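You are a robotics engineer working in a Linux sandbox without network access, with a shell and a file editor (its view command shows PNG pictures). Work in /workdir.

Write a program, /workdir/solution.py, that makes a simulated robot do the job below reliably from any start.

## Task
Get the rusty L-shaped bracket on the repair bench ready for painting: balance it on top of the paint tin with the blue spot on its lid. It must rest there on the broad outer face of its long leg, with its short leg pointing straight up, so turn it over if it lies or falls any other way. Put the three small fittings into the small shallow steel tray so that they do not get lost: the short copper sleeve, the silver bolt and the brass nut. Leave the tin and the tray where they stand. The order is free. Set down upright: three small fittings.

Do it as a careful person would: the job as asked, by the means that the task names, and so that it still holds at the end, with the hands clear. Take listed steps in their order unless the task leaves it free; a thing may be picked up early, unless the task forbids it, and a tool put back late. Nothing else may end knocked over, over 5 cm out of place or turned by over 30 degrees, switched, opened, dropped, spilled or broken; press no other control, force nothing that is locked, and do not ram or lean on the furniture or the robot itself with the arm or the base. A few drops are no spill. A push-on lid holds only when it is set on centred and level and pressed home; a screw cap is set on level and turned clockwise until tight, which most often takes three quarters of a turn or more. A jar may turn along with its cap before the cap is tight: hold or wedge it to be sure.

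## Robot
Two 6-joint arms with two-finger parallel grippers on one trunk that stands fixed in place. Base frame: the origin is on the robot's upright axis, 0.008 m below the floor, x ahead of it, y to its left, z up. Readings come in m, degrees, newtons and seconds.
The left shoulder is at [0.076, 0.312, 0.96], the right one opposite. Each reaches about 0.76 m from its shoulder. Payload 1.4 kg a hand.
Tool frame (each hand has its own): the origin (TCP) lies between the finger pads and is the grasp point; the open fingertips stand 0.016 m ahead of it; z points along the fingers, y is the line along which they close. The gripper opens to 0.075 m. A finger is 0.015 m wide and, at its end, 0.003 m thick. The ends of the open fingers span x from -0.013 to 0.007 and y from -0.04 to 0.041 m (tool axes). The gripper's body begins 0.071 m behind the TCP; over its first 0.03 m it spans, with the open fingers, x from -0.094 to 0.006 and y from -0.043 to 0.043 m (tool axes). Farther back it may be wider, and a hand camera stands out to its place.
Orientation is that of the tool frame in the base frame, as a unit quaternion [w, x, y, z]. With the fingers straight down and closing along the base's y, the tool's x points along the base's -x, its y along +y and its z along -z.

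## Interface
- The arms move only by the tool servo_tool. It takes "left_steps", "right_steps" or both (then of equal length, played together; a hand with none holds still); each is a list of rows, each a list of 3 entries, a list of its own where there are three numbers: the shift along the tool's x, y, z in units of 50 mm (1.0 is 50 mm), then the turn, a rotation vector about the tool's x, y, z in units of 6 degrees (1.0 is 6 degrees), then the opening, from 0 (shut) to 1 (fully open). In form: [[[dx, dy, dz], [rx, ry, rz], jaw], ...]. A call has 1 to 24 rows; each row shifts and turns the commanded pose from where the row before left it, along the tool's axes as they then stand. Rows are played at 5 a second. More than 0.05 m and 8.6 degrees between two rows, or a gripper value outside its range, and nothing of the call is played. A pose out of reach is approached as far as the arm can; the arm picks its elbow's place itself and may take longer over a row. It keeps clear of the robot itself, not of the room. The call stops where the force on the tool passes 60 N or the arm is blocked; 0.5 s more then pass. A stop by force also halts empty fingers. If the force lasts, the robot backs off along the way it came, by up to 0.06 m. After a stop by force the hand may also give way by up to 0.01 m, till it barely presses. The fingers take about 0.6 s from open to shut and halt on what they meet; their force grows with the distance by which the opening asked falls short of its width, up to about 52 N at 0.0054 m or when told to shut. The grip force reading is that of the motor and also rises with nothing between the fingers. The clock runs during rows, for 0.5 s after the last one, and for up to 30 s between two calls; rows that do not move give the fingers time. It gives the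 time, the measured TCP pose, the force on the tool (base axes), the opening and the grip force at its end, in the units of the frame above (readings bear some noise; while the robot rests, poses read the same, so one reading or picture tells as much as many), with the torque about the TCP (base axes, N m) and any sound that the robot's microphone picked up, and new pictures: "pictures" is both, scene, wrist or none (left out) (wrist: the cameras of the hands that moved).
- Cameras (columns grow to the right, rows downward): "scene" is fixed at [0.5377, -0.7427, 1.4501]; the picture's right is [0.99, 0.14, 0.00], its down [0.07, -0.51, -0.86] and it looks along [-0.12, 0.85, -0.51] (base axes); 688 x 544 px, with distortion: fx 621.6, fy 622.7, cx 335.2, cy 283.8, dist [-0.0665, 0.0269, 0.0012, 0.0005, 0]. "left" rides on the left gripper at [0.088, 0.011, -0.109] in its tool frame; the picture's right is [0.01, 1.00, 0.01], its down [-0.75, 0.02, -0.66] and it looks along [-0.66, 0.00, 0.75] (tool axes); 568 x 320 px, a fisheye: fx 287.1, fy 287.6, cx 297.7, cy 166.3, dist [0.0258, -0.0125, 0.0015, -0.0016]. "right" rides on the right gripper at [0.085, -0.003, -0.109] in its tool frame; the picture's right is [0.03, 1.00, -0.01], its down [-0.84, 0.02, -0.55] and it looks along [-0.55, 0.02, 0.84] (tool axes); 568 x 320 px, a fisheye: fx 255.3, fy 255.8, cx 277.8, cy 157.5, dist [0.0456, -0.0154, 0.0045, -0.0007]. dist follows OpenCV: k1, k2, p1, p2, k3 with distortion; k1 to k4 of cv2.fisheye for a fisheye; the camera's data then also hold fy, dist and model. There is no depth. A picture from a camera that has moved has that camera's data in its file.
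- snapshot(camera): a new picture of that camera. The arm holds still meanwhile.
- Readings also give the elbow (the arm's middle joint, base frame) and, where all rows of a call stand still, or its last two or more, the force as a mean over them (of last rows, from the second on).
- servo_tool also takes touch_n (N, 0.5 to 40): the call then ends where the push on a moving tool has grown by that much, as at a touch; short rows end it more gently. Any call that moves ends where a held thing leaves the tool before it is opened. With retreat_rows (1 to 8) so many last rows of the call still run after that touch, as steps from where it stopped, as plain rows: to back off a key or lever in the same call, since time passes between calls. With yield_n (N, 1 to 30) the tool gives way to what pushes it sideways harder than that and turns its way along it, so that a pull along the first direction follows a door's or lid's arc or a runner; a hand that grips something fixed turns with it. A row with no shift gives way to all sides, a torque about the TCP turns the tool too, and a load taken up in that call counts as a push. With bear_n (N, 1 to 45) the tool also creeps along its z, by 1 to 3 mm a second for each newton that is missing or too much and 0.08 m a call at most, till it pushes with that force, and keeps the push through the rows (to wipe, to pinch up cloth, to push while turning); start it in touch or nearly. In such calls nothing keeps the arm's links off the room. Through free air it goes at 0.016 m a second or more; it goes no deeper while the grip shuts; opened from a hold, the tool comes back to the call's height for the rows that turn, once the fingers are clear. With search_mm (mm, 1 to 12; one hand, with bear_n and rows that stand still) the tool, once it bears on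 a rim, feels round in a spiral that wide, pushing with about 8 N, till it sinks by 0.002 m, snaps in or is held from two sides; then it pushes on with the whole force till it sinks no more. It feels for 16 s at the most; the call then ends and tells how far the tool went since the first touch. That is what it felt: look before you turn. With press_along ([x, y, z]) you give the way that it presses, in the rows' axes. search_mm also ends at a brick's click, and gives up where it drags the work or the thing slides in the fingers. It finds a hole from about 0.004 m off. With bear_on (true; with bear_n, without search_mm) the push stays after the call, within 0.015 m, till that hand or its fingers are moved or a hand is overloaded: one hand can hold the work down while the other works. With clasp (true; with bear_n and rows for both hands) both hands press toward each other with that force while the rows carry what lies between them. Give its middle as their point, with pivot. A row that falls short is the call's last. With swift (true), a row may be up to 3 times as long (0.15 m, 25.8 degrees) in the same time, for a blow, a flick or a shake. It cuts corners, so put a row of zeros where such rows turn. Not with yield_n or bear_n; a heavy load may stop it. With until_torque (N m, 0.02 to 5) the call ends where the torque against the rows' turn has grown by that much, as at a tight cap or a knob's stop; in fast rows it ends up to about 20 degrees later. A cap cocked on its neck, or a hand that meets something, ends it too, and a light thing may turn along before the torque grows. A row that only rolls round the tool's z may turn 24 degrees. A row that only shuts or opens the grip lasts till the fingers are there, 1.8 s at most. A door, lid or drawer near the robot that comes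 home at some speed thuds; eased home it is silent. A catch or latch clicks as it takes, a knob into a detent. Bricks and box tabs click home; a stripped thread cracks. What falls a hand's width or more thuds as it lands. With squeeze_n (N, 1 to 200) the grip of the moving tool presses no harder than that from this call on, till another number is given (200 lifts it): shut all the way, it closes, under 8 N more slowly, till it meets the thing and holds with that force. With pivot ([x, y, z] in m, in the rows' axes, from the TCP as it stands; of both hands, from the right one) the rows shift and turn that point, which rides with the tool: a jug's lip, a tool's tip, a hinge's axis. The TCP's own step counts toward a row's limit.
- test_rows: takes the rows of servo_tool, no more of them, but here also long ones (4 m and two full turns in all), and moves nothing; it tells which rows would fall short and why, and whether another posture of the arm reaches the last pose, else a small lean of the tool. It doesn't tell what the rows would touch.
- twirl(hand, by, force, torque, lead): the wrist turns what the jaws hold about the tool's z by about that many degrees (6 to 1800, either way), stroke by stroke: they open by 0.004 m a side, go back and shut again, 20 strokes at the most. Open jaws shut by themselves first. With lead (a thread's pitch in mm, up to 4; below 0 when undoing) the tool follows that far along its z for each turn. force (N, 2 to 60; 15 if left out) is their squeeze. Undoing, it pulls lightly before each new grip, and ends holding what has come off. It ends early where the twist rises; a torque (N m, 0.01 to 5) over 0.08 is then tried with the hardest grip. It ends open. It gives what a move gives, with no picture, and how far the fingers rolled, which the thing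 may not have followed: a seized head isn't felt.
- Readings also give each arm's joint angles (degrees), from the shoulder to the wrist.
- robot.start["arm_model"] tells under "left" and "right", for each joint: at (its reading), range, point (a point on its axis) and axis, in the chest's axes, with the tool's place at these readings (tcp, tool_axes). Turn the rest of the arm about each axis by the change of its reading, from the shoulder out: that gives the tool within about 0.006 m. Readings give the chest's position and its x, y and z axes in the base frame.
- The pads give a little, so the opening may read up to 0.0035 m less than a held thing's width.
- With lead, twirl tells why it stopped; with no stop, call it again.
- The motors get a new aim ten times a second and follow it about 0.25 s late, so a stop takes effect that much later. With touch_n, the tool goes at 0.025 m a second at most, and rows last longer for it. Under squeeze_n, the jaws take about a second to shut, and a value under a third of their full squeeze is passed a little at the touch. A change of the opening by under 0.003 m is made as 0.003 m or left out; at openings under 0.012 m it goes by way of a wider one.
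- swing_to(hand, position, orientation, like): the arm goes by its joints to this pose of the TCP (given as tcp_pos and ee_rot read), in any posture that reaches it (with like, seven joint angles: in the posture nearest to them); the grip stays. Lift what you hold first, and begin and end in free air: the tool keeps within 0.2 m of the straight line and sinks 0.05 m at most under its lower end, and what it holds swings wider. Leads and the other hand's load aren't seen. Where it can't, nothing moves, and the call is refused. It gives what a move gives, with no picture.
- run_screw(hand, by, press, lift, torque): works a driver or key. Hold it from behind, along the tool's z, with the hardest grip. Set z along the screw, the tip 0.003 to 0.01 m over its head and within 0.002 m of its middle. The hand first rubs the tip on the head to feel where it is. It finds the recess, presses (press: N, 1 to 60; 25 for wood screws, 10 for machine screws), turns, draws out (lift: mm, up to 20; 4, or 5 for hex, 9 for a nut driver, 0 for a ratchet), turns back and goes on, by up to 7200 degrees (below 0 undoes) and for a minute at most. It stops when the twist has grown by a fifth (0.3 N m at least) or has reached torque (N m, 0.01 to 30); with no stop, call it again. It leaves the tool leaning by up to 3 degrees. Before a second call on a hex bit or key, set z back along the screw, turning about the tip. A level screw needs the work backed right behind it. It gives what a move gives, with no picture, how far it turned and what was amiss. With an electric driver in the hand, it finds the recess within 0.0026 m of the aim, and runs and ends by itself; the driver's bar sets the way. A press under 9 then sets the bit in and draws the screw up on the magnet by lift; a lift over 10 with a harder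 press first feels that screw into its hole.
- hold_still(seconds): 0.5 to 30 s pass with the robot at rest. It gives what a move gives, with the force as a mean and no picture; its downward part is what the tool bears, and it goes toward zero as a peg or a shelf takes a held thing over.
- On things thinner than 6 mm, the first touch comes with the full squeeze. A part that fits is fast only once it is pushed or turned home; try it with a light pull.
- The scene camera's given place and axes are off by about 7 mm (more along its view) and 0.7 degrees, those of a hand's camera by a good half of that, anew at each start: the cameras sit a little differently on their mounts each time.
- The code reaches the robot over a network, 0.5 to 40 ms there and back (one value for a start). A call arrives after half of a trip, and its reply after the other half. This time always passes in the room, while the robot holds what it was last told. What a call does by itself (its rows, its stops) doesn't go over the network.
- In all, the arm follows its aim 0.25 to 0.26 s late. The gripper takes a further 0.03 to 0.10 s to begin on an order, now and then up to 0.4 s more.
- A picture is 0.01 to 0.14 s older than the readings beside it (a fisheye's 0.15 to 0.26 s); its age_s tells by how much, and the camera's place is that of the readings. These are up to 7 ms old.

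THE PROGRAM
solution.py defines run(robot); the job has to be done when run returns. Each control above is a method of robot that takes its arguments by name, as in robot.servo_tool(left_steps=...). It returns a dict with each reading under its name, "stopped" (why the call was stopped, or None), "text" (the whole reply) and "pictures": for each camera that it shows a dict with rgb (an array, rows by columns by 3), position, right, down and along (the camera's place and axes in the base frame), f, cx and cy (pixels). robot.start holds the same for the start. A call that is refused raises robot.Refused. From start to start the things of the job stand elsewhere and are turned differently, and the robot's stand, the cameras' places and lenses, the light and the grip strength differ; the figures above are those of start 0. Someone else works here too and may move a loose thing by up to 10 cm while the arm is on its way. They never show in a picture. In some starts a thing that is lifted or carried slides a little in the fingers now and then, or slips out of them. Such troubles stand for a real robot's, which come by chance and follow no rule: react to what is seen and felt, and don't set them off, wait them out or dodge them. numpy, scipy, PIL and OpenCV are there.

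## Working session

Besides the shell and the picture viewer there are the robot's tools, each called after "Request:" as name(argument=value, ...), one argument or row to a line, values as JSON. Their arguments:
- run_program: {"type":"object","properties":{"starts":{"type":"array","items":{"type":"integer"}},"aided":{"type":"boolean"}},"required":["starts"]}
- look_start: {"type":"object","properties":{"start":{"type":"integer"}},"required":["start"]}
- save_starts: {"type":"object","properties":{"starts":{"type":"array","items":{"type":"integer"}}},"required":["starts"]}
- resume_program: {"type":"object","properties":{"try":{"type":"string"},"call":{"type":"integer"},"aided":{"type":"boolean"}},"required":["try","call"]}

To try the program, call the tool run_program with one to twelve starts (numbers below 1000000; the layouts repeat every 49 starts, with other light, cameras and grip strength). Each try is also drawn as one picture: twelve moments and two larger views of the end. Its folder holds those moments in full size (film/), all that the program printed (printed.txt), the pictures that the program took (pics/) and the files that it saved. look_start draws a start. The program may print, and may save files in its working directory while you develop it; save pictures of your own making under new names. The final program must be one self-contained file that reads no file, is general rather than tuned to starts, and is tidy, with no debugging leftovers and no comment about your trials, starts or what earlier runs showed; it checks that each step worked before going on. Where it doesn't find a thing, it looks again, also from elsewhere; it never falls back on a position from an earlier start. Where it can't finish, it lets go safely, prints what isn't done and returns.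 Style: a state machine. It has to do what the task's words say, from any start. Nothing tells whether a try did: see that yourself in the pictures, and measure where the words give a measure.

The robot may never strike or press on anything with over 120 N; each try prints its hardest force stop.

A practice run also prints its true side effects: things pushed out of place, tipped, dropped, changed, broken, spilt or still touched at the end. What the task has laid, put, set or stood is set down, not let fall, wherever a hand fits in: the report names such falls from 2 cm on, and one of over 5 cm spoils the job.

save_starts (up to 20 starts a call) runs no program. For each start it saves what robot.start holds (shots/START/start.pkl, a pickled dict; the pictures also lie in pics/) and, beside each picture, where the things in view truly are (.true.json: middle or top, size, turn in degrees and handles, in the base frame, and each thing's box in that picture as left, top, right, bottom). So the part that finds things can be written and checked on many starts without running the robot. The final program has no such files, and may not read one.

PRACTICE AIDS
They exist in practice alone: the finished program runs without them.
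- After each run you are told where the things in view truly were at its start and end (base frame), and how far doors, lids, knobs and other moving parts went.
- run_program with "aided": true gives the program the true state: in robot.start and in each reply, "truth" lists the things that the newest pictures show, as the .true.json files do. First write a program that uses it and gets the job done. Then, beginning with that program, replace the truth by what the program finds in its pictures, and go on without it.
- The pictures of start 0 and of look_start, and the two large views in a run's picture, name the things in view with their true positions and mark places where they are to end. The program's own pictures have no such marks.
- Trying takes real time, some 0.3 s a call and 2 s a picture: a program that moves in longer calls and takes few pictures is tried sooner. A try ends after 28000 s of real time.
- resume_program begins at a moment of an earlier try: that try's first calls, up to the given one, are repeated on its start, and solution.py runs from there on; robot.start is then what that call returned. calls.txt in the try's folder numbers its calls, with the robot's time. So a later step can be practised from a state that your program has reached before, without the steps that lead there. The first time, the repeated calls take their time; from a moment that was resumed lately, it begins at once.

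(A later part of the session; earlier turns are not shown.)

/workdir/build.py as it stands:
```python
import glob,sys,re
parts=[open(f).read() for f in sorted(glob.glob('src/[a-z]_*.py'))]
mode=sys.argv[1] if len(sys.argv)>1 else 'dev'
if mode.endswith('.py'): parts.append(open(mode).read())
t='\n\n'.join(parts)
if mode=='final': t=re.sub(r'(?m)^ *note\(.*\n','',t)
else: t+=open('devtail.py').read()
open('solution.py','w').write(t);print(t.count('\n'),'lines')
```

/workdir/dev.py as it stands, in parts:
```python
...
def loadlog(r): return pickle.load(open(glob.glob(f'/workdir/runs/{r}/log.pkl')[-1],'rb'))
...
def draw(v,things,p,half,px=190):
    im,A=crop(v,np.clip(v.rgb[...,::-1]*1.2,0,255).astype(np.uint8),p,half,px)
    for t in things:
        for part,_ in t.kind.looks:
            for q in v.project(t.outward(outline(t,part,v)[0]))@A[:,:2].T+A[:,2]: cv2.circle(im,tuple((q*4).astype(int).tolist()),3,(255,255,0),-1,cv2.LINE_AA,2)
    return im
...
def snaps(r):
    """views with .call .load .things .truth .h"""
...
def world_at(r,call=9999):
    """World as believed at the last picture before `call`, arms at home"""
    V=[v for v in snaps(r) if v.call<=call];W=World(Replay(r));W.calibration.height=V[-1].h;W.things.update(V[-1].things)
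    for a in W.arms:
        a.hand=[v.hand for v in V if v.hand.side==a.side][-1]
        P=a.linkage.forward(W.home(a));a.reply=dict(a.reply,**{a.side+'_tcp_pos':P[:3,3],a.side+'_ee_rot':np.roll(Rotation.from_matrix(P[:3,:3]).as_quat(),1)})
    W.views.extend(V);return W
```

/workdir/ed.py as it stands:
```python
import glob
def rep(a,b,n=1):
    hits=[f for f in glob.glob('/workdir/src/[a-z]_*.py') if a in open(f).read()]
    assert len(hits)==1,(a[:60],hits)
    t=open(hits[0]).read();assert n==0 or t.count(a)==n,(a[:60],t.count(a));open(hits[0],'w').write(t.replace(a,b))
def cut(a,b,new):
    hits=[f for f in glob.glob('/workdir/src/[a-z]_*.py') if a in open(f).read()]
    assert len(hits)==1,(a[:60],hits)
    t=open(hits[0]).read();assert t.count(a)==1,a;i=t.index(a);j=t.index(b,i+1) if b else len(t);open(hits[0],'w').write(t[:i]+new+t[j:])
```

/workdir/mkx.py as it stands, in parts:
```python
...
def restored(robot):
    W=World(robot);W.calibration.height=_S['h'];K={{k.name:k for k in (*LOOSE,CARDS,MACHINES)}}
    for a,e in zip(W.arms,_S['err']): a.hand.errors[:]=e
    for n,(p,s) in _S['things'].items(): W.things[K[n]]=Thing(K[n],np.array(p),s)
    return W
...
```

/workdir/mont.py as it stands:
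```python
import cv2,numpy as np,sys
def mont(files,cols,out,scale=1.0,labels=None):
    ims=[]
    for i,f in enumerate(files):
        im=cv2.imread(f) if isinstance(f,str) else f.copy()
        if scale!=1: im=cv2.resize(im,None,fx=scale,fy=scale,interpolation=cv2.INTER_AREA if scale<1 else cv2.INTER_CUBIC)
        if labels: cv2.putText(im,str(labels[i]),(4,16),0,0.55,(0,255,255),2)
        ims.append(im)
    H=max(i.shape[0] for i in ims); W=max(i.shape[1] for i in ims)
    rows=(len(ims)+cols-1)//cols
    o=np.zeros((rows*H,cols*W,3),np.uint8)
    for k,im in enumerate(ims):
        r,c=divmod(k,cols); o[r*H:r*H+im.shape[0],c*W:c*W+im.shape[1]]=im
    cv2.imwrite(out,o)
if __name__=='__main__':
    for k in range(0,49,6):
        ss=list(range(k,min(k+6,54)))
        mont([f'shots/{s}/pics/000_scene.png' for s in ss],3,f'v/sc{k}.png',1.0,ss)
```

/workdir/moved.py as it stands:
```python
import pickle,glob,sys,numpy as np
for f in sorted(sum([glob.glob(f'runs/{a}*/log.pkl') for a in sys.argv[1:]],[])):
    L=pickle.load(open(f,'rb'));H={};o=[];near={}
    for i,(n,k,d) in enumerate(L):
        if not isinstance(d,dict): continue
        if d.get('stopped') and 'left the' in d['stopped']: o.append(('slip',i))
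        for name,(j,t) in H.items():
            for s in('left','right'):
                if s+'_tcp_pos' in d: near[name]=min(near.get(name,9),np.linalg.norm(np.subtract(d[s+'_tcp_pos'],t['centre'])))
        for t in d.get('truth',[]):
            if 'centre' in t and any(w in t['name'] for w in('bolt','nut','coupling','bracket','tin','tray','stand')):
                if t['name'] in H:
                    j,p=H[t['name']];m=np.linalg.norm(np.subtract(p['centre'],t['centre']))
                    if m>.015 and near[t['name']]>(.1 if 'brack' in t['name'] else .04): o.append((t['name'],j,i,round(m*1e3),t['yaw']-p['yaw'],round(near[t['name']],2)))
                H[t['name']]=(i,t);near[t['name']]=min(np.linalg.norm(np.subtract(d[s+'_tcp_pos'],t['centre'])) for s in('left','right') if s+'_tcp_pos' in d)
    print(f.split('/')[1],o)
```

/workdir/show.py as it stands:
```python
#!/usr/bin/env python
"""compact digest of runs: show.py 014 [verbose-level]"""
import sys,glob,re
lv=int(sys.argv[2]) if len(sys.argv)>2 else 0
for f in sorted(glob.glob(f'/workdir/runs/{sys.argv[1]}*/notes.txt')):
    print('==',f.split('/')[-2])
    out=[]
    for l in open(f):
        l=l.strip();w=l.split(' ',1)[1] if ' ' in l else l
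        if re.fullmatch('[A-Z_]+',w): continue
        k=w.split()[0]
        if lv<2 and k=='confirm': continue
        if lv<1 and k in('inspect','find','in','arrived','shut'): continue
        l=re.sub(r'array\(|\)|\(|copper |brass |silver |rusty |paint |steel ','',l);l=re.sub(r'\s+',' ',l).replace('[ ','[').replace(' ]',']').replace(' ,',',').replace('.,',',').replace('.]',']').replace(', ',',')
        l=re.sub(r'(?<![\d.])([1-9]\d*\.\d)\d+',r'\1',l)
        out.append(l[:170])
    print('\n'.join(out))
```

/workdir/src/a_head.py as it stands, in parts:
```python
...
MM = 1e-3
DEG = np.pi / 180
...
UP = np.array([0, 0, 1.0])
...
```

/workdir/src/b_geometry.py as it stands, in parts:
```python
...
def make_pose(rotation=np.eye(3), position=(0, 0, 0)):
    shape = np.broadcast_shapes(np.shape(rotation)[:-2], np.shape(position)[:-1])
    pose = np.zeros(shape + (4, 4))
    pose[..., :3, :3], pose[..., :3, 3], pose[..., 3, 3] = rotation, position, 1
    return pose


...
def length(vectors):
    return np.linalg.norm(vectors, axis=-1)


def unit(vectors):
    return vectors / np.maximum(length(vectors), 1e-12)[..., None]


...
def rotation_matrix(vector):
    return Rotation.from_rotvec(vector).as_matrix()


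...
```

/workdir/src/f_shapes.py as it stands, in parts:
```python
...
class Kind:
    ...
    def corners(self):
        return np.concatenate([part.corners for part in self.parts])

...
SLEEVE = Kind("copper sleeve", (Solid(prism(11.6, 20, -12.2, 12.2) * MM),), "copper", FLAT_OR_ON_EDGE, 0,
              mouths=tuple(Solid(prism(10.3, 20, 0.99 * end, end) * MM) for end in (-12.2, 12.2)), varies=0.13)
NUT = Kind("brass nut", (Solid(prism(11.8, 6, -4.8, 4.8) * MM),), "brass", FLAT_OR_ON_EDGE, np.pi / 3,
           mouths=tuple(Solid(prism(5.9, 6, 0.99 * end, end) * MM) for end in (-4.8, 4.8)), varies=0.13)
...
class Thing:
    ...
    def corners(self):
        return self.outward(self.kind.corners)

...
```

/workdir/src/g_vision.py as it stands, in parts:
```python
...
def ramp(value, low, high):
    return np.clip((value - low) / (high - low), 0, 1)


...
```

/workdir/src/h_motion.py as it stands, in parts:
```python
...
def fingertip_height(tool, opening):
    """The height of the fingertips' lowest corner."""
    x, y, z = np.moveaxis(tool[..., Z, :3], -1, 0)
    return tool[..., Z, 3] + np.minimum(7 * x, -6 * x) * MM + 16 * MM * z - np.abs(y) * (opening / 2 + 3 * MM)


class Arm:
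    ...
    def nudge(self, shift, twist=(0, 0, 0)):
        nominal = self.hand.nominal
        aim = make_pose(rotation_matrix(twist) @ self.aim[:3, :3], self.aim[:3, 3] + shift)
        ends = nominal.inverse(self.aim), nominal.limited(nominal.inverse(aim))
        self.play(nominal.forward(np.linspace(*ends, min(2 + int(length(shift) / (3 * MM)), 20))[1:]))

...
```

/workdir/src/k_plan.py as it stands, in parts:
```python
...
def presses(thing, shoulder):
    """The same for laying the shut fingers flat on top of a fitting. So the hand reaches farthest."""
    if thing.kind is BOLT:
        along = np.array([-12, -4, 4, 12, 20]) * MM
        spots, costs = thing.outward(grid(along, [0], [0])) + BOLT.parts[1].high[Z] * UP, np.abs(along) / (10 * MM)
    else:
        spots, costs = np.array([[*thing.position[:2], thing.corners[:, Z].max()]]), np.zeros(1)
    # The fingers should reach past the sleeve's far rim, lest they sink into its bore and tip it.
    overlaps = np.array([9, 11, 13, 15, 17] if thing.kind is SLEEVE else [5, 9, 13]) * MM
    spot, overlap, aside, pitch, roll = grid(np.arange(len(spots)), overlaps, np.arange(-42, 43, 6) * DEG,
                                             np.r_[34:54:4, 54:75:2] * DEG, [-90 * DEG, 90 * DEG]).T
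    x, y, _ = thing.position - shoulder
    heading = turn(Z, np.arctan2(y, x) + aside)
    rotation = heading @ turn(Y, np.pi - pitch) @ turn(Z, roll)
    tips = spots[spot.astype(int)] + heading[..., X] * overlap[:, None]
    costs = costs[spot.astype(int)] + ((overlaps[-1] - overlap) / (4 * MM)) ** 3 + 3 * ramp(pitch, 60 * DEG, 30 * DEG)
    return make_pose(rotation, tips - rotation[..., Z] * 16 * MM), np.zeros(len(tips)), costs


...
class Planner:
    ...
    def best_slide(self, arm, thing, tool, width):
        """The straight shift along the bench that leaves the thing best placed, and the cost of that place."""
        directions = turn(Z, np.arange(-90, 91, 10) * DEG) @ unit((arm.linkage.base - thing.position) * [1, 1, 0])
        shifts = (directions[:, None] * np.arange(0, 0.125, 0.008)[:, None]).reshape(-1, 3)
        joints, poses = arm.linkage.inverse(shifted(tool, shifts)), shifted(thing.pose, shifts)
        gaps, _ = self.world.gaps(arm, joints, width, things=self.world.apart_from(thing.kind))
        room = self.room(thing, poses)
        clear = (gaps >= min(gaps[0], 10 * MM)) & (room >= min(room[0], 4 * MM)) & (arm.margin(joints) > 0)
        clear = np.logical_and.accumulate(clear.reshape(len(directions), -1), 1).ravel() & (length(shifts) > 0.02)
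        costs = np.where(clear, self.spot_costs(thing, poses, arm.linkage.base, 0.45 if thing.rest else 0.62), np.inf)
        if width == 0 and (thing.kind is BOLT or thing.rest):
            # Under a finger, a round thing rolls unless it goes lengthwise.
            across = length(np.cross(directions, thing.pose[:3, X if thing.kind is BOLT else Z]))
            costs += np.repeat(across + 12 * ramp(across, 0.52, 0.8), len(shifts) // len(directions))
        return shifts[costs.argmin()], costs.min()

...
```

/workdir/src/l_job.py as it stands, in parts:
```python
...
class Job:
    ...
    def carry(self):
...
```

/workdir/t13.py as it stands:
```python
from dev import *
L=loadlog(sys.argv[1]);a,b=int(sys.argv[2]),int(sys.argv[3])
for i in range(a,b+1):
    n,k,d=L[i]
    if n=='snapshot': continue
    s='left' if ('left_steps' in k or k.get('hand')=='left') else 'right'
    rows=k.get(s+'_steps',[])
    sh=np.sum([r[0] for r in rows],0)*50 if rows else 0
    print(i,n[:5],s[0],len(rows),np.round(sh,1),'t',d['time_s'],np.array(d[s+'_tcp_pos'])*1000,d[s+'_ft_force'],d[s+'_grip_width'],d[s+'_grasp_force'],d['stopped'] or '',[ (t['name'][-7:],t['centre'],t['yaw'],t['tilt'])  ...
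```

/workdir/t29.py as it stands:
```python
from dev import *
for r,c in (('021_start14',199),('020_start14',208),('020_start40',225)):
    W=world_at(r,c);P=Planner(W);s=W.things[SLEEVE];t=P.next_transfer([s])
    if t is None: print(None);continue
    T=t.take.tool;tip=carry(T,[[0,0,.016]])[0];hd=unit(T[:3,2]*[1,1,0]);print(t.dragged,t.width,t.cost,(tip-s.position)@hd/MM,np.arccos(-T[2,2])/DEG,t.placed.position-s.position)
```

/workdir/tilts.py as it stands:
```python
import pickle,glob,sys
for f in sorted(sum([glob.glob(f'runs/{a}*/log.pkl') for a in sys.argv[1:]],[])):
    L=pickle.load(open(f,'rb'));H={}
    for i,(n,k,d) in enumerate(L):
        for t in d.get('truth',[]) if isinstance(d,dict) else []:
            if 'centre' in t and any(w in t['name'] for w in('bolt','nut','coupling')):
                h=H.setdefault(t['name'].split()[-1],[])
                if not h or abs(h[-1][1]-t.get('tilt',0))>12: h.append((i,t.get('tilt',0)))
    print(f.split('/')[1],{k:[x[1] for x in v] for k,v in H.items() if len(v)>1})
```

```bash
cd /workdir; python show.py 022_start14 1 | cut -c1-200 | sed -n '/plan sleeve/,$p' | head -30; python tilts.py 022_start14;  python moved.py 022_start14
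```

```text
[211] plan sleeve 0 drag left 3.6 w 0 [[-16,53,75,-16,-12,85],0,0.93,[-17,36,106,-30,-13,85],0,0.93]
[227] down 1.6 [-0.461 0.249 -1.6] [-2.9,0.7,1.3]
[238] inspect sleeve [0.26,0,0.23,0,0.2,1,0.03,0] [1.0,0.902,[0.657,0.238,0.908],[15.7,30.5,0.041]]
[245] find sleeve [0.31,1,[0.604,0.47,0.907],0.3,1,[0.604,0.464,0.907],0.25,0,[0.492,0.237,0.912]]
[250] inspect sleeve [0.21,0,0.2,0,0.2,0,0.09,1] [1.0,1.0,[0.621,0.478,0.908],[16.9,7.8,0.743]]
[271] find sleeve [0.18,0,[0.492,0.238,0.911],0.17,0,[0.621,0.478,0.907],0.15,0,[0.646,0.481,0.907]]
[290] find sleeve [0.33,1,[0.661,0.556,0.907],0.33,1,[0.661,0.556,0.907],0.15,0,[0.492,0.236,0.912]]
[296] inspect sleeve [0.86,1,0.86,1,0.86,1,0.27,0] [1.0,1.0,[0.661,0.556,0.907],[-0.787,0.027,0]]
[306] inspect sleeve [0.55,1,0.55,1,0.55,1,0.29,0] [1.0,1.0,[0.661,0.556,0.907],[0.866,-0.022,0]]
[314] inspect sleeve [0.78,1,0.78,1,0.78,1,0.34,0] [1.0,1.0,[0.662,0.555,0.907],[-0.2,-0.144,-0]]
[324] inspect sleeve [0.85,1,0.85,1,0.85,1,0.31,0] [1.0,1.0,[0.66,0.557,0.907],[-0.155,-0.179,-0]]
[325] cpu 231
022_start14 {'coupling': [0, 61, 40, 55, 69, 18, 58, 30, 90]}
022_start14 []
```

```bash
cd /workdir && cat > t32.py <<'EOF'
"""press-drag detail: RUN c0 a b"""
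from dev import *
r=sys.argv[1];c0,a,b=map(int,sys.argv[2:5])
L=loadlog(r)
W=world_at(r,c0);s=W.things[SLEEVE];arm=W.arms[0];print(s.position,s.size)
for i in range(a,b):
    arm.reply=L[i][2];P=arm.pose;tip=carry(P,[[0,0,.016]])[0];hd=unit(P[:3,2]*[1,1,0])
    print(i,L[i][2]['time_s'],len(L[i][1].get('left_steps',[])),'over %.1f side %.1f above top %.1f'%((tip-s.position)@hd/MM,(tip-s.position)@np.cross(UP,hd)/MM,(fingertip_height(P,0)-s.corners[:,2].max())/MM),'pitch %.0f'%(np.arccos(-P[2,2])/DEG),L[i][2]['left_ft_force'],[(t['centre'],t['tilt'],t['size']) for t in L[i][2].get('truth',[]) if 'coupling' in t['name']] if L[i][2]['pictures'] else '',[l for l in L[i][2]['text'].split('\n') if 'sound' in l or 'heard' in l])
EOF
python t32.py 022_start14 216 213 240
```

```text
[0.728 0.194 0.907] 0.9762501813620952
213 498.0 16 over -107.2 side 144.0 above top 30.9 pitch 39 [-4.3, 1.7, -0.2]  []
214 501.7 16 over -20.9 side 4.1 above top 36.7 pitch 68 [5.6, -0.3, 1.6]  []
215 502.9 3 over -21.3 side 2.0 above top 27.6 pitch 69 [2.6, -0.9, 2.1]  []
216 503.6 1 over -21.6 side 1.4 above top 25.6 pitch 68 [-1.5, 0.6, 1.7]  []
217 504.6 2 over -21.6 side 1.4 above top 25.7 pitch 68 [-0.5, 0.3, 2.3] [([0.724, 0.198, 0.913], 0, [0.024, 0.024, 0.025])] []
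218 506.5 5 over -12.4 side -0.2 above top 16.0 pitch 68 [-5.4, 2.1, 1.1]  []
219 507.8 4 over -1.9 side -1.6 above top 12.6 pitch 68 [-9.0, 2.1, -0.4]  []
220 508.9 3 over 4.8 side -2.7 above top 10.7 pitch 68 [-6.6, 0.7, 1.2]  []
221 509.9 2 over 6.3 side -2.7 above top 5.9 pitch 68 [-6.4, 2.5, 0.4]  []
222 510.6 1 over 9.3 side -2.5 above top 6.1 pitch 68 [-7.7, 1.3, 0.8]  []
223 511.4 1 over 11.0 side -1.0 above top 4.7 pitch 68 [-5.1, 1.0, 0.4]  []
224 512.1 1 over 12.4 side -1.5 above top 2.4 pitch 68 [-6.2, 1.4, 0.9]  []
225 512.8 1 over 12.3 side -1.6 above top 1.7 pitch 68 [-4.9, 0.3, 0.6]  []
226 513.6 1 over 12.3 side -1.8 above top -1.0 pitch 68 [-3.3, 1.0, 1.0]  []
227 514.3 1 over 12.5 side -1.9 above top -1.0 pitch 68 [-2.9, 0.7, 1.3]  []
228 515.3 2 over 13.3 side -2.1 above top -1.2 pitch 68 [0.4, 0.3, 2.1]  []
229 516.2 2 over 14.2 side -2.0 above top -1.2 pitch 69 [-2.1, 0.5, 2.5]  []
230 521.1 22 over -68.2 side 5.5 above top -7.1 pitch 70 [5.8, -0.9, -1.0]  []
231 522.5 4 over -67.9 side 5.9 above top -7.1 pitch 70 [-2.9, 0.9, 0.1]  []
232 523.6 3 over -67.9 side 5.9 above top -7.1 pitch 70 [-2.6, 0.5, -0.2]  []
233 525.8 8 over -74.9 side 9.2 above top 29.0 pitch 67 [0.2, 0.1, -3.0]  []
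234 530.5 19 over -81.6 side 0.8 above top 39.9 pitch 46 [-8.3, 0.1, -3.1]  []
235 534.8 19 over -103.8 side -27.5 above top 19.5 pitch 39 [7.4, 1.3, 1.2]  []
236 535.8 2 over -104.0 side -28.6 above top 18.1 pitch 39 [7.1, 1.1, 0.7] [([0.632, 0.247, 0.945], 55, [0.024, 0.024, 0.025])] []
237 538.8 10 over -76.9 side 18.1 above top 66.6 pitch 58 [4.8, 0.6, -0.7]  []
238 539.7 2 over -76.9 side 18.0 above top 66.6 pitch 58 [3.6, -0.5, 0.0] [([0.65, 0.215, 0.993], 69, [0.024, 0.024, 0.025])] []
239 544.7 15 over -190.0 side 471.0 above top 170.3 pitch 27 [3.2, 0.3, 2.4]  []
```

```bash
cd /workdir && cat mkx.py; python show.py 022_start4 1 | cut -c1-200 | sed -n '/plan sleeve/,$p' | head -5; sed -n '/^def gripper_parts/,/^class/p' src/*.py | head -30; cat > xb.py <<'EOF'
    s=W.things[SLEEVE];arm=W.arms[0]
    def rep(tag):
        r=robot.snapshot(camera='left')
        P=arm.pose;tip=carry(P,[[0,0,.016]])[0];hd=unit(P[:3,2]*[1,1,0])
        print(tag,'over %.1f side %.1f top %.1f'%((tip-s.position)@hd/MM,(tip-s.position)@np.cross(UP,hd)/MM,(fingertip_height(P,0)-s.corners[:,2].max())/MM),arm.reply['left_ft_force'],[(t['centre'],t['tilt'],t['yaw']) for t in r.get('truth',[]) if 'coupling' in t['name']])
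    rep('0')
    for k in range(14):
        arm.nudge(unit(np.array([-.083,.029,0]))*3*MM);rep(k)
EOF
```

```text
"""mkx.py RUN CALL body.py: builds an experiment that starts from the believed state at that call"""
from dev import *
W=world_at(sys.argv[1],int(sys.argv[2]))
S=dict(err=[a.hand.errors.tolist() for a in W.arms],h=float(W.height),things={k.name:(t.pose.tolist(),float(t.size)) for k,t in W.things.items()})
pre=f'''
_S={S!r}
def restored(robot):
    W=World(robot);W.calibration.height=_S['h'];K={{k.name:k for k in (*LOOSE,CARDS,MACHINES)}}
    for a,e in zip(W.arms,_S['err']): a.hand.errors[:]=e
    for n,(p,s) in _S['things'].items(): W.things[K[n]]=Thing(K[n],np.array(p),s)
    return W
NAMES={{BOLT:'large bolt',NUT:'large brass nut',SLEEVE:'large coupling',TRAY:'drip tray',BRACKET:'rusty bracket',TIN:'bedroom paint tin'}}
def true(robot,k):
    r=robot.snapshot(camera='scene');return next((t for t in r['truth'] if t['name']==NAMES[k] and 'centre' in t),None)
'''
open('v/x.py','w').write(pre+open(sys.argv[3]).read());os.system('python build.py v/x.py')
[206] plan sleeve 0 tray left 9.3 w 21 [[-10,60,42,29,37,28],47,0.0,[-46,23,107,-8,10,6],31,0.0]
[227] arrived -2.1 [0.467 0.26 2.1] [-0.529 -0.651 0.781]
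[228] shut 0.0211 0.0205 31.5
[230] in hand sleeve 0.12 0.61 0.67 [4.2 0.935 3.2] [0.836 10.9 -0.163]
[234] in hand sleeve 0.83 0.85 0.64 [0.107 -0.261 -0.792] [0.234 -6.5 0.906]
def gripper_parts(opening):
    """Corners of the two fingers and of the gripper's body, in the tool frame."""
    # Each station of a finger: z, its two edges in x, and its thickness.
    stations = [(16, 7, -6, 3), (0, 8, -19, 7), (-20, 8, -36, 12), (-50, 8, -70, 20), (-71, 8, -95, 28)]
    finger = np.array([(x, y, z) for z, *edges, thick in stations for x in edges for y in (0, thick)]) * MM
    finger[:, Y] += opening / 2
    return [finger, finger * [1, -1, 1], grid([-97, 7], [-47, 47], [-95, -71]) * MM]


class View:
```

```bash
cd /workdir && cat > xb.py <<'EOF'
def run(robot):
    W=restored(robot);s=W.things[SLEEVE];arm=W.arms[0];arm.jaws=0;arm.aim=np.array(AIM)
    def rep(tag):
        r=robot.snapshot(camera='left')
        P=arm.pose;tip=carry(P,[[0,0,.016]])[0];hd=unit(P[:3,2]*[1,1,0])
        print(tag,'%.1f %.1f %.1f'%((tip-s.position)@hd/MM,(tip-s.position)@np.cross(UP,hd)/MM,(fingertip_height(P,0)-s.corners[:,2].max())/MM),[(t['centre'],t['tilt'],t['yaw']) for t in r.get('truth',[]) if 'coupling' in t['name']])
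    rep('0')
    for k in range(12):
        arm.nudge(unit(np.array([-.083,.029,0]))*3*MM);rep(k)
EOF
cat > aimat.py <<'EOF'
"""commanded pose after call N: aimat.py RUN N side"""
from dev import *
L=loadlog(sys.argv[1]);side=sys.argv[3];A=None
for n,k,d in L[1:int(sys.argv[2])+1]:
    if n=='swing_to' and k['hand']==side: A=make_pose(Rotation.from_quat(np.roll(k['orientation'],-1)).as_matrix(),k['position'])
    for r in k.get(side+'_steps',[]):
        if A is not None: A=A@make_pose(rotation_matrix(np.array(r[1])*6*DEG),np.array(r[0])*.05)
print('AIM=',A.tolist())
EOF
python aimat.py 022_start14 229 left >> xb.py; python mkx.py 022_start14 217 xb.py; cat build.py; sed -n 228,231p runs/022_start14/calls.txt | cut -c1-100
```

```text
2263 lines
import glob,sys,re
parts=[open(f).read() for f in sorted(glob.glob('src/[a-z]_*.py'))]
mode=sys.argv[1] if len(sys.argv)>1 else 'dev'
if mode.endswith('.py'): parts.append(open(mode).read())
t='\n\n'.join(parts)
if mode=='final': t=re.sub(r'(?m)^ *note\(.*\n','',t)
else: t+=open('devtail.py').read()
open('solution.py','w').write(t);print(t.count('\n'),'lines')
228 515.3 s servo_tool
229 516.2 s servo_tool
230 521.1 s servo_tool
231 522.5 s servo_tool
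```

Request:
resume_program(
  try="022_start14",
  call=229,
  aided=true,
)

```text
start 14: the program ran to its end; ended at 526 s after 27 calls; force stops 0; side effects: coupling is still touched; picture: runs/023_start14/film.png
truly, at the start (base frame, m): rusty bracket middle [0.617, -0.153, 0.93], turned 51.0 degrees; bedroom paint tin middle [0.478, -0.011, 0.961], turned -115.0 degrees; large bolt middle [0.575, 0.076, 0.906], turned -112.0 degrees; drip tray top [0.476, 0.237, 0.904], turned 69.0 degrees; large brass nut middle [0.586, 0.303, 0.905], turned -113.0 degrees; large coupling middle [0.724, 0.198, 0.913], turned -143.0 degrees; drip tray middle [0.476, 0.237, 0.907], turned 69.0 degrees; expired card middle [0.561, 0.519, 0.953], turned -127.0 degrees; card stand middle [0.593, 0.495, 0.915], turned -127.0 degrees; expired card middle [0.581, 0.504, 0.953], turned -127.0 degrees; expired card middle [0.601, 0.49, 0.953], turned -127.0 degrees; expired card middle [0.625, 0.471, 0.953], turned -127.0 degrees; ultrasonic cleaner start button middle [0.718, -0.296, 0.94], slid to -0.0 (shut 0.0, open 0.004)
truly, at the end (base frame, m): rusty bracket middle [0.476, 0.003, 1.052], turned 100.0 degrees; bedroom paint tin middle [0.478, -0.011, 0.961], turned -115.0 degrees; large bolt middle [0.488, 0.26, 0.91], turned -20.0 degrees; drip tray top [0.476, 0.236, 0.904], turned 69.0 degrees; large brass nut middle [0.49, 0.23, 0.909], turned -111.0 degrees; large coupling middle [0.698, 0.204, 0.913], turned -144.0 degrees; paint shaker start button middle [0.728, 0.034, 0.95], slid to -0.0 (shut 0.0, open 0.004); paint shaker door middle [0.73, 0.108, 1.105], turned to 0.0 degrees (shut 0.0, open 110.0); drip tray middle [0.476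, 0.236, 0.907], turned 69.0 degrees; shredder switch middle [0.771, 0.402, 1.058], turned to 0.0 degrees (shut 0.0, open 50.0); paint shaker cradle middle [0.905, 0.094, 1.062], turned to 0.0 degrees (shut -12.0, open 12.0); expired card middle [0.625, 0.471, 0.953], turned -127.0 degrees; expired card middle [0.601, 0.49, 0.953], turned -127.0 degrees; card stand middle [0.593, 0.495, 0.915], turned -127.0 degrees; paint shaker clamp middle [0.851, 0.097, 1.179], slid to 0.0 (shut 0.0, open 0.036); expired card middle [0.581, 0.504, 0.953], turned -127.0 degrees
truly, parts that move: ultrasonic cleaner start button slides from 0 (shut) to 4 (open) mm: -0 at the start, -0 to -0 on the way, -0 at the end; wire wheel turns from 0 (shut) to 360 (open) degrees: 0 at the start, 0 to 0 on the way, 0 at the end; wire wheel switch turns from 0 (shut) to 50 (open) degrees: -0 at the start, -0 to -0 on the way, -0 at the end; paint shaker door turns from 0 (shut) to 110 (open) degrees: 0 at the start, 0 to 0 on the way, 0 at the end; shredder switch turns from 0 (shut) to 50 (open) degrees: 0 at the start, 0 to 0 on the way, 0 at the end; paint shaker start button slides from 0 (shut) to 4 (open) mm: -0 at the start, -0 to -0 on the way, -0 at the end; paint shaker clamp slides from 0 (shut) to 36 (open) mm: 0 at the start, 0 to 0 on the way, 0 at the end; paint shaker cradle turns from -12 (shut) to 12 (open) degrees: 0 at the start, 0 to 0 on the way, 0 at the end
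0 14.3 -1.9 -1.3 [([0.724, 0.198, 0.913], 2, -143.0)]
0 13.9 -1.8 -1.0 [([0.724, 0.198, 0.913], 1, -143.0)]
1 13.2 -1.6 -1.2 [([0.724, 0.198, 0.913], 0, -143.0)]
2 10.7 -1.1 -1.1 [([0.721, 0.198, 0.913], 0, -143.0)]
3 8.0 -0.7 -1.0 [([0.719, 0.199, 0.913], 0, -144.0)]
4 5.2 0.0 -1.0 [([0.716, 0.2, 0.913], 0, -144.0)]
5 2.1 0.4 -1.0 [([0.713, 0.201, 0.913], 0, -144.0)]
6 -0.9 1.3 -0.9 [([0.711, 0.201, 0.913], 0, -144.0)]
7 -3.6 1.8 -1.1 [([0.708, 0.202, 0.913], 0, -144.0)]
8 -5.9 2.5 -0.4 [([0.706, 0.203, 0.913], 0, -144.0)]
9 -9.5 3.3 -0.7 [([0.703, 0.203, 0.913], 0, -144.0)]
10 -11.6 3.9 -0.5 [([0.701, 0.203, 0.913], 0, -144.0)]
11 -14.5 4.8 -0.6 [([0.698, 0.204, 0.913], 0, -144.0)]
```

```bash
cd /workdir && cat > te.py <<'EOF'
from ed import *
rep('''    # The fingers should reach past the sleeve's far rim, lest they sink into its bore and tip it.
''','')
rep('[9, 11, 13, 15, 17] if','[9, 11, 13, 15, 18, 22] if')
rep('((overlaps[-1] - overlap) / (4 * MM)) ** 3','8 * ramp(overlap, overlaps[-1], overlaps[0]) ** 3')
rep('''        shifts = (directions[:, None] * np.arange(0, 0.125, 0.008)[:, None]).reshape(-1, 3)
''','''        longest = 120 * MM
        if width == 0 and thing.kind is SLEEVE:
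            # The sleeve lags behind the fingers. They would tip it if their ends came over its bore.
            overlap = (carry(tool, [16 * MM * UP])[0] - thing.position) @ unit(tool[:3, Z] * [1, 1, 0])
            longest = max(4 * (overlap - 8 * MM), 14 * MM)
        shifts = (directions[:, None] * np.linspace(0, longest, 16)[:, None]).reshape(-1, 3)
''')
rep('''.ravel() & (length(shifts) > 0.02)''','''.ravel() & (length(shifts) > 10 * MM + longest / 10)''')
EOF
python te.py; python t29.py;  timeout 570 python t7.py 40 14; for s in 11 4 12 13 18; do python show.py 022_start$s 0 | cut -c1-150; python moved.py 022_start$s; done
```

```text
True 0.0 8.7785665227482 13.000000000000005 62.00000000000001 [-0.02   0.003  0.   ]
True 0.0 10.359454429902865 13.000000000000055 70.0 [-0.02   0.003  0.   ]
True 0.0 13.805189668407817 10.999999999999973 70.0 [-0.014  0.002  0.   ]
40 60s nut0L w20 p40 s0 o26/26 c3.5 | bra0R w30 p62 s0 o26/26 c10.5 | DRAG bol0L w0 p64 s-64 o0/0 c2.9 | bol0L w9 p50 s16 o26/10 c9.3 | DRAG sle0L w0 p64 s-64 o0/0 c17.1 | DRAG sle0L w0 p66 s-66 o0/0 c4.3 | sle0L w23 p54 s0 o26/16 c4.4
14 55s nut0L w20 p28 s0 o26/26 c4.2 | bra0R w5 p36 s0 o26/26 c0.5 | bol0L w9 p40 s0 o37/10 c8.6 | DRAG sle0L w0 p70 s70 o0/0 c8.1 | sle0L w23 p56 s0 o26/16 c6.0
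== 022_start11
[26] machines [16.2,5,-19,16.2,5,-19,16.2,4,-19,16.2,5,-19,16.2,5,-19,16.2,4,-19,16.2,5,-19]
[26] machines [16.1,4,0,16.1,4,0,16.1,4,0,16.1,4,0,16.1,4,0,16.1,4,0,16.1,4,0]
[44] machines [19.0,4,-15,19.0,4,-15,19.0,4,-15,19.0,4,-15,19.0,4,-15,19.0,4,-15,19.0,4,-15,19.0,4,-15]
[44] machines [18.9,4,0,18.9,4,0,18.9,4,0,18.9,4,0,18.9,4,0,18.9,4,0,18.9,4,0,18.9,4,0]
[71] plan bolt 0 tray left 5.3 w 9 [[-7,52,51,73,46,84],35,0.0,[-36,37,78,27,-29,-33],35,0.0]
[105] down -0.4 [-3.6 1.3 0.365] [3.7,-3.7,4.2]
[113] plan nut 0 tray left 2.9 w 21 [[-17,21,100,28,8,14],47,0.0,[-29,52,47,55,20,36],31,0.0]
[145] down 0.2 [-1.6 1.1 -0.249] [5.9,-3.1,3.4]
[153] plan sleeve 0 tray left 0.6 w 22 [[-8,46,57,49,4,7],48,0.0,[-25,45,58,56,19,40],38,0.0]
[171] TROUBLE the nut is not where it was
[171] replan False machines 0
[186] down -0.1 [-1.7 0.117 0.06] [6.3,-2.2,3.6]
[199] plan bracket 0 tin right 0.9 w 5 [[-16,33,93,-2,-17,-11],31,0.0,[15,43,48,32,15,9],31,0.0]
[242] down -1.0 [-0.476 0.201 0.986] [6.7,2.0,2.8]
[250] plan sleeve 0 tray left 1.0 w 23 [[-5,36,78,28,16,19],49,0.0,[-23,33,82,32,24,31],39,0.0]
[287] down 0.1 [-0.406 0.946 -0.066] [2.0,-0.1,1.9]
[302] cpu 194
022_start11 []
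== 022_start4
[26] machines [13.2,-5,-12,13.2,-5,-13,13.2,-5,-13,13.2,-5,-13,13.2,-5,-13]
[26] machines [13.1,-4,0,13.1,-4,0,13.1,-4,0,13.1,-4,0,13.1,-4,0]
[46] machines [16.8,-4,-7,16.8,-4,-7,16.8,-4,-7,16.8,-4,-7,16.8,-4,-7,16.8,-4,-7,16.8,-4,-7]
[46] machines [16.1,-4,0,16.0,-4,0,16.1,-4,0,16.0,-4,0,16.1,-4,0,16.0,-4,0,16.1,-4,0]
[77] plan bolt 0 tray right 10.4 w 9 [[24,50,53,42,9,12],35,0.0,[39,23,93,48,33,62],35,0.0]
[110] down 0.9 [-1.8 -0.979 -0.88] [-0.1,0.3,2.2]
[117] plan nut 0 tray right 7.3 w 21 [[55,50,57,27,-11,-11],47,0.0,[22,19,104,26,-36,-45],31,0.0]
[156] down -0.8 [-0.807 -0.172 0.834] [0.8,0.8,2.3]
[163] plan bracket 0 tin right 0.4 w 5 [[1,-14,135,15,11,11],31,0.0,[4,28,60,48,3,4],31,0.0]
[198] down -0.3 [-0.748 -0.727 0.285] [9.3,1.9,6.3]
[206] plan sleeve 0 tray left 9.3 w 21 [[-10,60,42,29,37,28],47,0.0,[-46,23,107,-8,10,6],31,0.0]
[234] TROUBLE the nut is not where it was
[234] replan False machines 0
[253] down 1.5 [-1.0 0.484 -1.4] [0.7,0.5,0.9]
[264] plan sleeve 0 drag left 3.8 w 0 [[-27,51,81,-21,-19,83],0,0.94,[-28,35,110,-34,-21,82],0,0.94]
[278] down -0.7 [-0.463 -0.047 0.654] [-5.3,2.1,1.7]
[288] plan sleeve 0 tray left 2.6 w 22 [[-16,40,75,20,11,11],48,0.0,[-39,54,46,69,45,74],32,0.0]
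[323] down -0.6 [0.67 0.996 0.626] [10.4,-5.5,5.5]
[340] cpu 220
022_start4 []
== 022_start12
[26] machines [16.6,2,-4,16.6,2,-4,16.6,2,-4,16.6,2,-4,16.6,2,-4,16.6,2,-4,16.6,2,-4]
[26] machines [16.4,2,0,16.4,2,0,16.4,2,0,16.4,2,0,16.4,2,0,16.4,2,0,16.4,2,0]
[43] machines [20.5,2,-5,20.5,2,-5,20.5,2,-5,20.5,2,-5,20.5,2,-5,20.5,2,-5,20.5,2,-5,20.5,2,-5,20.5,2,-5,20.5,2,-5,20.5,2,-5]
[43] machines [20.2,3,0,20.2,3,0,20.2,3,0,20.2,3,0,20.2,3,0,20.2,3,0,20.2,3,0,20.2,3,0,20.2,3,0,20.2,3,0,20.2,3,0]
[74] plan bolt 0 tray right 9.8 w 9 [[15,54,50,28,5,5],35,0.0,[37,43,66,29,-27,-27],35,0.0]
[106] down 1.3 [-1.1 -0.672 -1.2] [-0.4,1.2,1.7]
[113] plan nut 0 tray right 15.0 w 22 [[38,69,25,33,-12,-9],48,0.0,[31,54,49,41,-44,-44],32,0.0]
[138] replan True tray 0
[154] down -0.2 [-0.215 -1.6 0.172] [-1.3,-0.2,1.4]
[161] plan sleeve 0 tray right 3.5 w 24 [[21,32,87,11,17,14],50,0.0,[49,50,54,37,37,36],50,0.0]
[168] TROUBLE the sleeve is not where it was
[186] plan sleeve 0 tray right 16.3 w 24 [[30,49,63,70,44,-87],34,0.0,[58,47,65,52,42,-112],50,0.0]
[222] down -0.8 [-1.2 -0.436 0.821] [2.4,5.3,2.5]
[229] plan bracket 0 tin right 5.1 w 29 [[-17,21,88,46,-14,-29],55,0.0,[7,1,85,66,-2,-3],55,0.0]
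[270] down 0.1 [-0.462 -0.475 -0.096] [2.9,-0.6,3.5]
[282] cpu 204
022_start12 [('large coupling', 162, 163, 56, -2.0, np.float64(0.06)), ('large coupling', 163, 164, 39, -5.0, np.float64(0.07))]
== 022_start13
[26] machines [13.7,-2,-7,13.7,-1,-9,13.7,-2,-7,13.7,-2,-7,13.7,-2,-7]
[26] machines [13.6,-2,0,13.6,-2,0,13.6,-2,0,13.6,-2,0,13.6,-2,0]
[44] machines [17.0,-1,-4,17.0,-1,-5,17.0,-1,-5,17.0,-1,-5,17.0,-1,-5,17.0,-1,-5,17.0,-1,-5]
[44] machines [16.8,0,0,16.8,0,0,16.8,0,0,16.8,0,0,16.8,0,0,16.8,0,0,16.8,0,0]
[74] plan bolt 0 tray left 13.7 w 9 [[-5,57,45,38,37,56],35,0.28,[-21,0,130,6,-32,-9],19,0.28]
[110] down 2.4 [-1.9 0.562 -2.4] [1.6,-1.7,3.4]
[117] plan nut 0 tray left 4.1 w 21 [[20,13,104,45,-9,-25],47,0.0,[-8,24,87,62,19,72],31,0.0]
[148] down -0.9 [-0.05 -0.187 0.869] [2.8,1.2,4.5]
[156] plan sleeve 0 tray left 3.0 w 23 [[-10,46,59,37,-14,-17],49,0.0,[-4,27,87,69,40,93],39,0.0]
[160] TROUBLE the sleeve is not where it was
[176] plan sleeve 0 tray left 3.3 w 22 [[1,50,51,43,6,8],48,0.0,[-6,30,81,75,36,100],38,0.0]
[209] down 0.6 [-0.268 1.4 -0.633] [6.9,1.1,5.1]
[216] plan bracket 0 tin left 0.5 w 5 [[-48,46,58,32,24,24],31,0.0,[-29,28,61,42,3,3],31,0.0]
[256] down 0.8 [-0.246 0.331 -0.774] [7.8,-2.9,4.4]
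[269] cpu 185
022_start13 [('large coupling', 157, 158, 73, -13.0, np.float64(0.07))]
== 022_start18
[26] machines [15.3,2,-16,15.3,2,-16,15.3,2,-16,15.3,2,-16,15.3,2,-16,15.3,2,-16,15.3,2,-16]
[26] machines [15.1,3,0,15.1,3,0,15.1,3,0,15.1,3,0,15.1,3,0,15.1,3,0,15.1,3,0]
[44] machines [18.4,3,-15,18.4,2,-15,18.4,3,-15,18.4,3,-15,18.4,3,-15,18.4,2,-15,18.4,2,-15,18.4,2,-15,18.4,2,-15]
[44] machines [18.0,3,0,18.0,3,0,18.0,3,0,18.0,3,0,18.0,3,0,18.0,3,0,18.0,3,0,18.0,3,0,18.0,3,0]
[75] plan bolt 0 tray left 7.0 w 9 [[-8,47,62,35,27,32],35,0.0,[-18,54,46,70,43,74],35,0.0]
[79] TROUBLE the bolt is not where it was
[94] plan bolt 0 tray left 8.1 w 9 [[-16,60,36,52,32,40],25,0.0,[-18,53,47,69,43,74],35,0.0]
[130] down 0.5 [0.254 0.362 -0.462] [7.3,-1.1,3.6]
[138] plan nut 0 tray left 3.0 w 20 [[-3,-3,126,31,7,14],46,0.0,[-29,50,49,55,-10,-20],30,0.0]
[172] down -1.1 [-0.248 0.262 1.0] [5.8,-4.5,4.2]
[179] plan sleeve 0 tray left 2.6 w 21 [[1,47,63,28,9,10],47,0.0,[-25,21,103,13,8,9],37,0.0]
[203] down 7.2 [-0.247 0.167 -7.2] [-0.5,0.6,1.7]
[203] TROUBLE the sleeve met something on its way down
[204] replan True tray 0
[217] down 8.9 [-0.093 0.246 -8.9] [-0.2,-0.3,2.6]
[217] TROUBLE the sleeve met something on its way down
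[218] replan True tray 0
[232] down 1.8 [-1.7 1.3 -1.8] [2.0,-0.1,3.6]
[239] plan bracket 0 tin right 0.8 w 5 [[-6,49,53,53,-45,-57],31,0.0,[20,15,83,32,0,0],31,0.0]
[278] down 6.1 [-0.85 -0.553 -6.0] [4.3,1.1,4.4]
[291] cpu 227
022_start18 [('large bolt', 76, 77, 98, -16.0, np.float64(0.06))]
```

```bash
cd /workdir && cat t14.py; python t13.py 022_start18 196 204 | cut -c1-150;  python t13.py 022_start18 209 218 | cut -c1-150; python show.py 022_start11 2 | grep -E "^\[171\]" | cut -c1-150; python show.py 022_start4 2 | grep -E "^\[234\]" | cut -c1-150
```

```text
from dev import *
L=loadlog(sys.argv[1]);a,b=int(sys.argv[2]),int(sys.argv[3])
H={s:HandModel(s,L[0][2]) for s in('left','right')}
aim={s:H[s].read_pose(L[0][2]) for s in H}
for i in range(1,b+1):
    n,k,d=L[i]
    s='left' if ('left_steps' in k or k.get('hand')=='left') else 'right'
    for r in k.get(s+'_steps',[]): aim[s]=aim[s]@make_pose(rotation_matrix(np.array(r[1])*6*DEG),np.array(r[0])*.05)
    if n=='swing_to': aim[s]=make_pose(Rotation.from_quat(np.roll(k['orientation'],-1)).as_matrix(),k['position'])
    if d['stopped'] or 'out of reach' in d['text']: aim[s]=H[s].read_pose(d)
    if i>=a: print(i,s[0],(aim[s][:3,3]*1000).round(1),np.array(d[s+'_tcp_pos'])*1000,(H[s].nominal.inverse(aim[s])/DEG).round(1),(H[s].read_joints(d)/DEG).round(1),d[s+'_ft_force'])
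print(L[b][2]['text'][:900])
196 servo l 2 [0. 0. 0.] t 519.3 [488.3  84.  959.5] [3.3, -0.9, -0.7] 0.0211 35.9  [] 
197 servo l 5 [ 8.3 -1.1  8.7] t 521.6 [488.   83.8 951.6] [2.8, -0.5, 1.4] 0.0211 35.3   
198 servo l 4 [ 7.5 -0.9  8.1] t 523.0 [487.3  83.4 944.3] [-2.2, 2.3, 1.1] 0.0211 35.1   
199 servo l 3 [ 5.4 -0.3  6.2] t 524.1 [487.4  82.8 939. ] [1.5, 0.0, 2.2] 0.0211 35.1   
200 servo l 3 [ 4.1 -0.   4.5] t 525.2 [487.8  82.6 932.8] [0.6, -0.5, 2.8] 0.0211 35.1   
201 servo l 2 [ 2.6 -0.1  2.5] t 526.1 [486.9  83.  926.8] [-2.0, 1.4, 0.4] 0.0211 35.0   
202 servo l 1 [1.  0.1 1.8] t 526.9 [487.6  82.5 925.5] [-1.1, 1.4, 0.4] 0.0211 35.1   
203 servo l 1 [1.3 0.1 1.2] t 527.6 [487.8  82.5 924.9] [-0.5, 0.6, 1.7] 0.0211 34.8   
204 servo l 7 [-29.    1.  -32.6] t 529.5 [486.2  83.8 952.7] [-0.8, 0.6, -4.2] 0.0211 34.9   
209 servo l 1 [1.7 0.3 1. ] t 535.7 [480.4  73.8 964.3] [1.3, -0.2, 2.0] 0.0211 35.4   
210 servo l 1 [1.5 0.3 0.4] t 536.4 [478.8  74.4 961.2] [3.1, -1.4, 2.3] 0.0211 35.1   
211 servo l 2 [0. 0. 0.] t 537.3 [478.8  74.4 961. ] [2.3, -0.6, 2.1] 0.0211 35.6  [] 
212 servo l 5 [ 5.1 -0.4 11. ] t 539.7 [480.9  73.2 949.7] [0.3, 0.0, 1.1] 0.0211 35.5   
213 servo l 4 [4.3 0.3 9.6] t 541.0 [485.6  72.4 943.3] [0.6, -0.6, 1.6] 0.0211 35.9   
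214 servo l 3 [4.9 0.5 5.9] t 542.1 [486.3  72.1 935.6] [-0.2, -0.6, 2.4] 0.0211 35.0   
215 servo l 2 [2.8 0.6 3.6] t 543.1 [485.7  73.  930.2] [-0.4, 0.1, 1.2] 0.0211 34.8   
216 servo l 1 [0.7 0.1 2.5] t 543.8 [486.9  72.7 927.7] [-1.7, -0.2, 1.4] 0.0211 35.9   
217 servo l 1 [0.9 0.2 1.8] t 544.5 [488.   72.6 927.3] [-0.2, -0.3, 2.6] 0.0211 35.5   
218 servo l 7 [-21.8  -0.4 -36.4] t 546.5 [479.5  76.  953.5] [-0.1, 1.2, -2.6] 0.0211 35.0   
[171] in hand sleeve 0.81 0.81 0.47 [1.5 0.184 -1.6] [-0.217 2.2 0.465]
[171] confirm tray 0.73 0.85 0.86 [0.39 -0.391 0]
[171] confirm nut 0.18 0.75 0.8 [0.025 0.671 0]
[171] confirm bolt 0.48 0.52 0.99 [0.324 1.9 0]
[171] TROUBLE the nut is not where it was
[171] replan False machines 0
[234] in hand sleeve 0.83 0.85 0.64 [0.107 -0.261 -0.792] [0.234 -6.5 0.906]
[234] confirm tray 0.52 0.73 0.94 [1.1 -0.248 0]
[234] confirm nut 0.3 0.81 0.51 [2.3 -2.7 0]
[234] confirm bolt 0.37 0.58 0.71 [-0.223 -1.7 0]
[234] TROUBLE the nut is not where it was
[234] replan False machines 0
```

```bash
cd /workdir && cat > t29.py <<'EOF'
from dev import *
ims=[]
for r,c in (('022_start11',171),('022_start4',234)):
    v=[v for v in snaps(r) if v.call==c][0];ims.append(draw(v,[v.load,v.things[NUT]],v.things[NUT].position,.05,380))
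mont(ims,2,'v/a.png',1,['']*len(ims))
EOF
python t29.py
```

```text
(no output)
```

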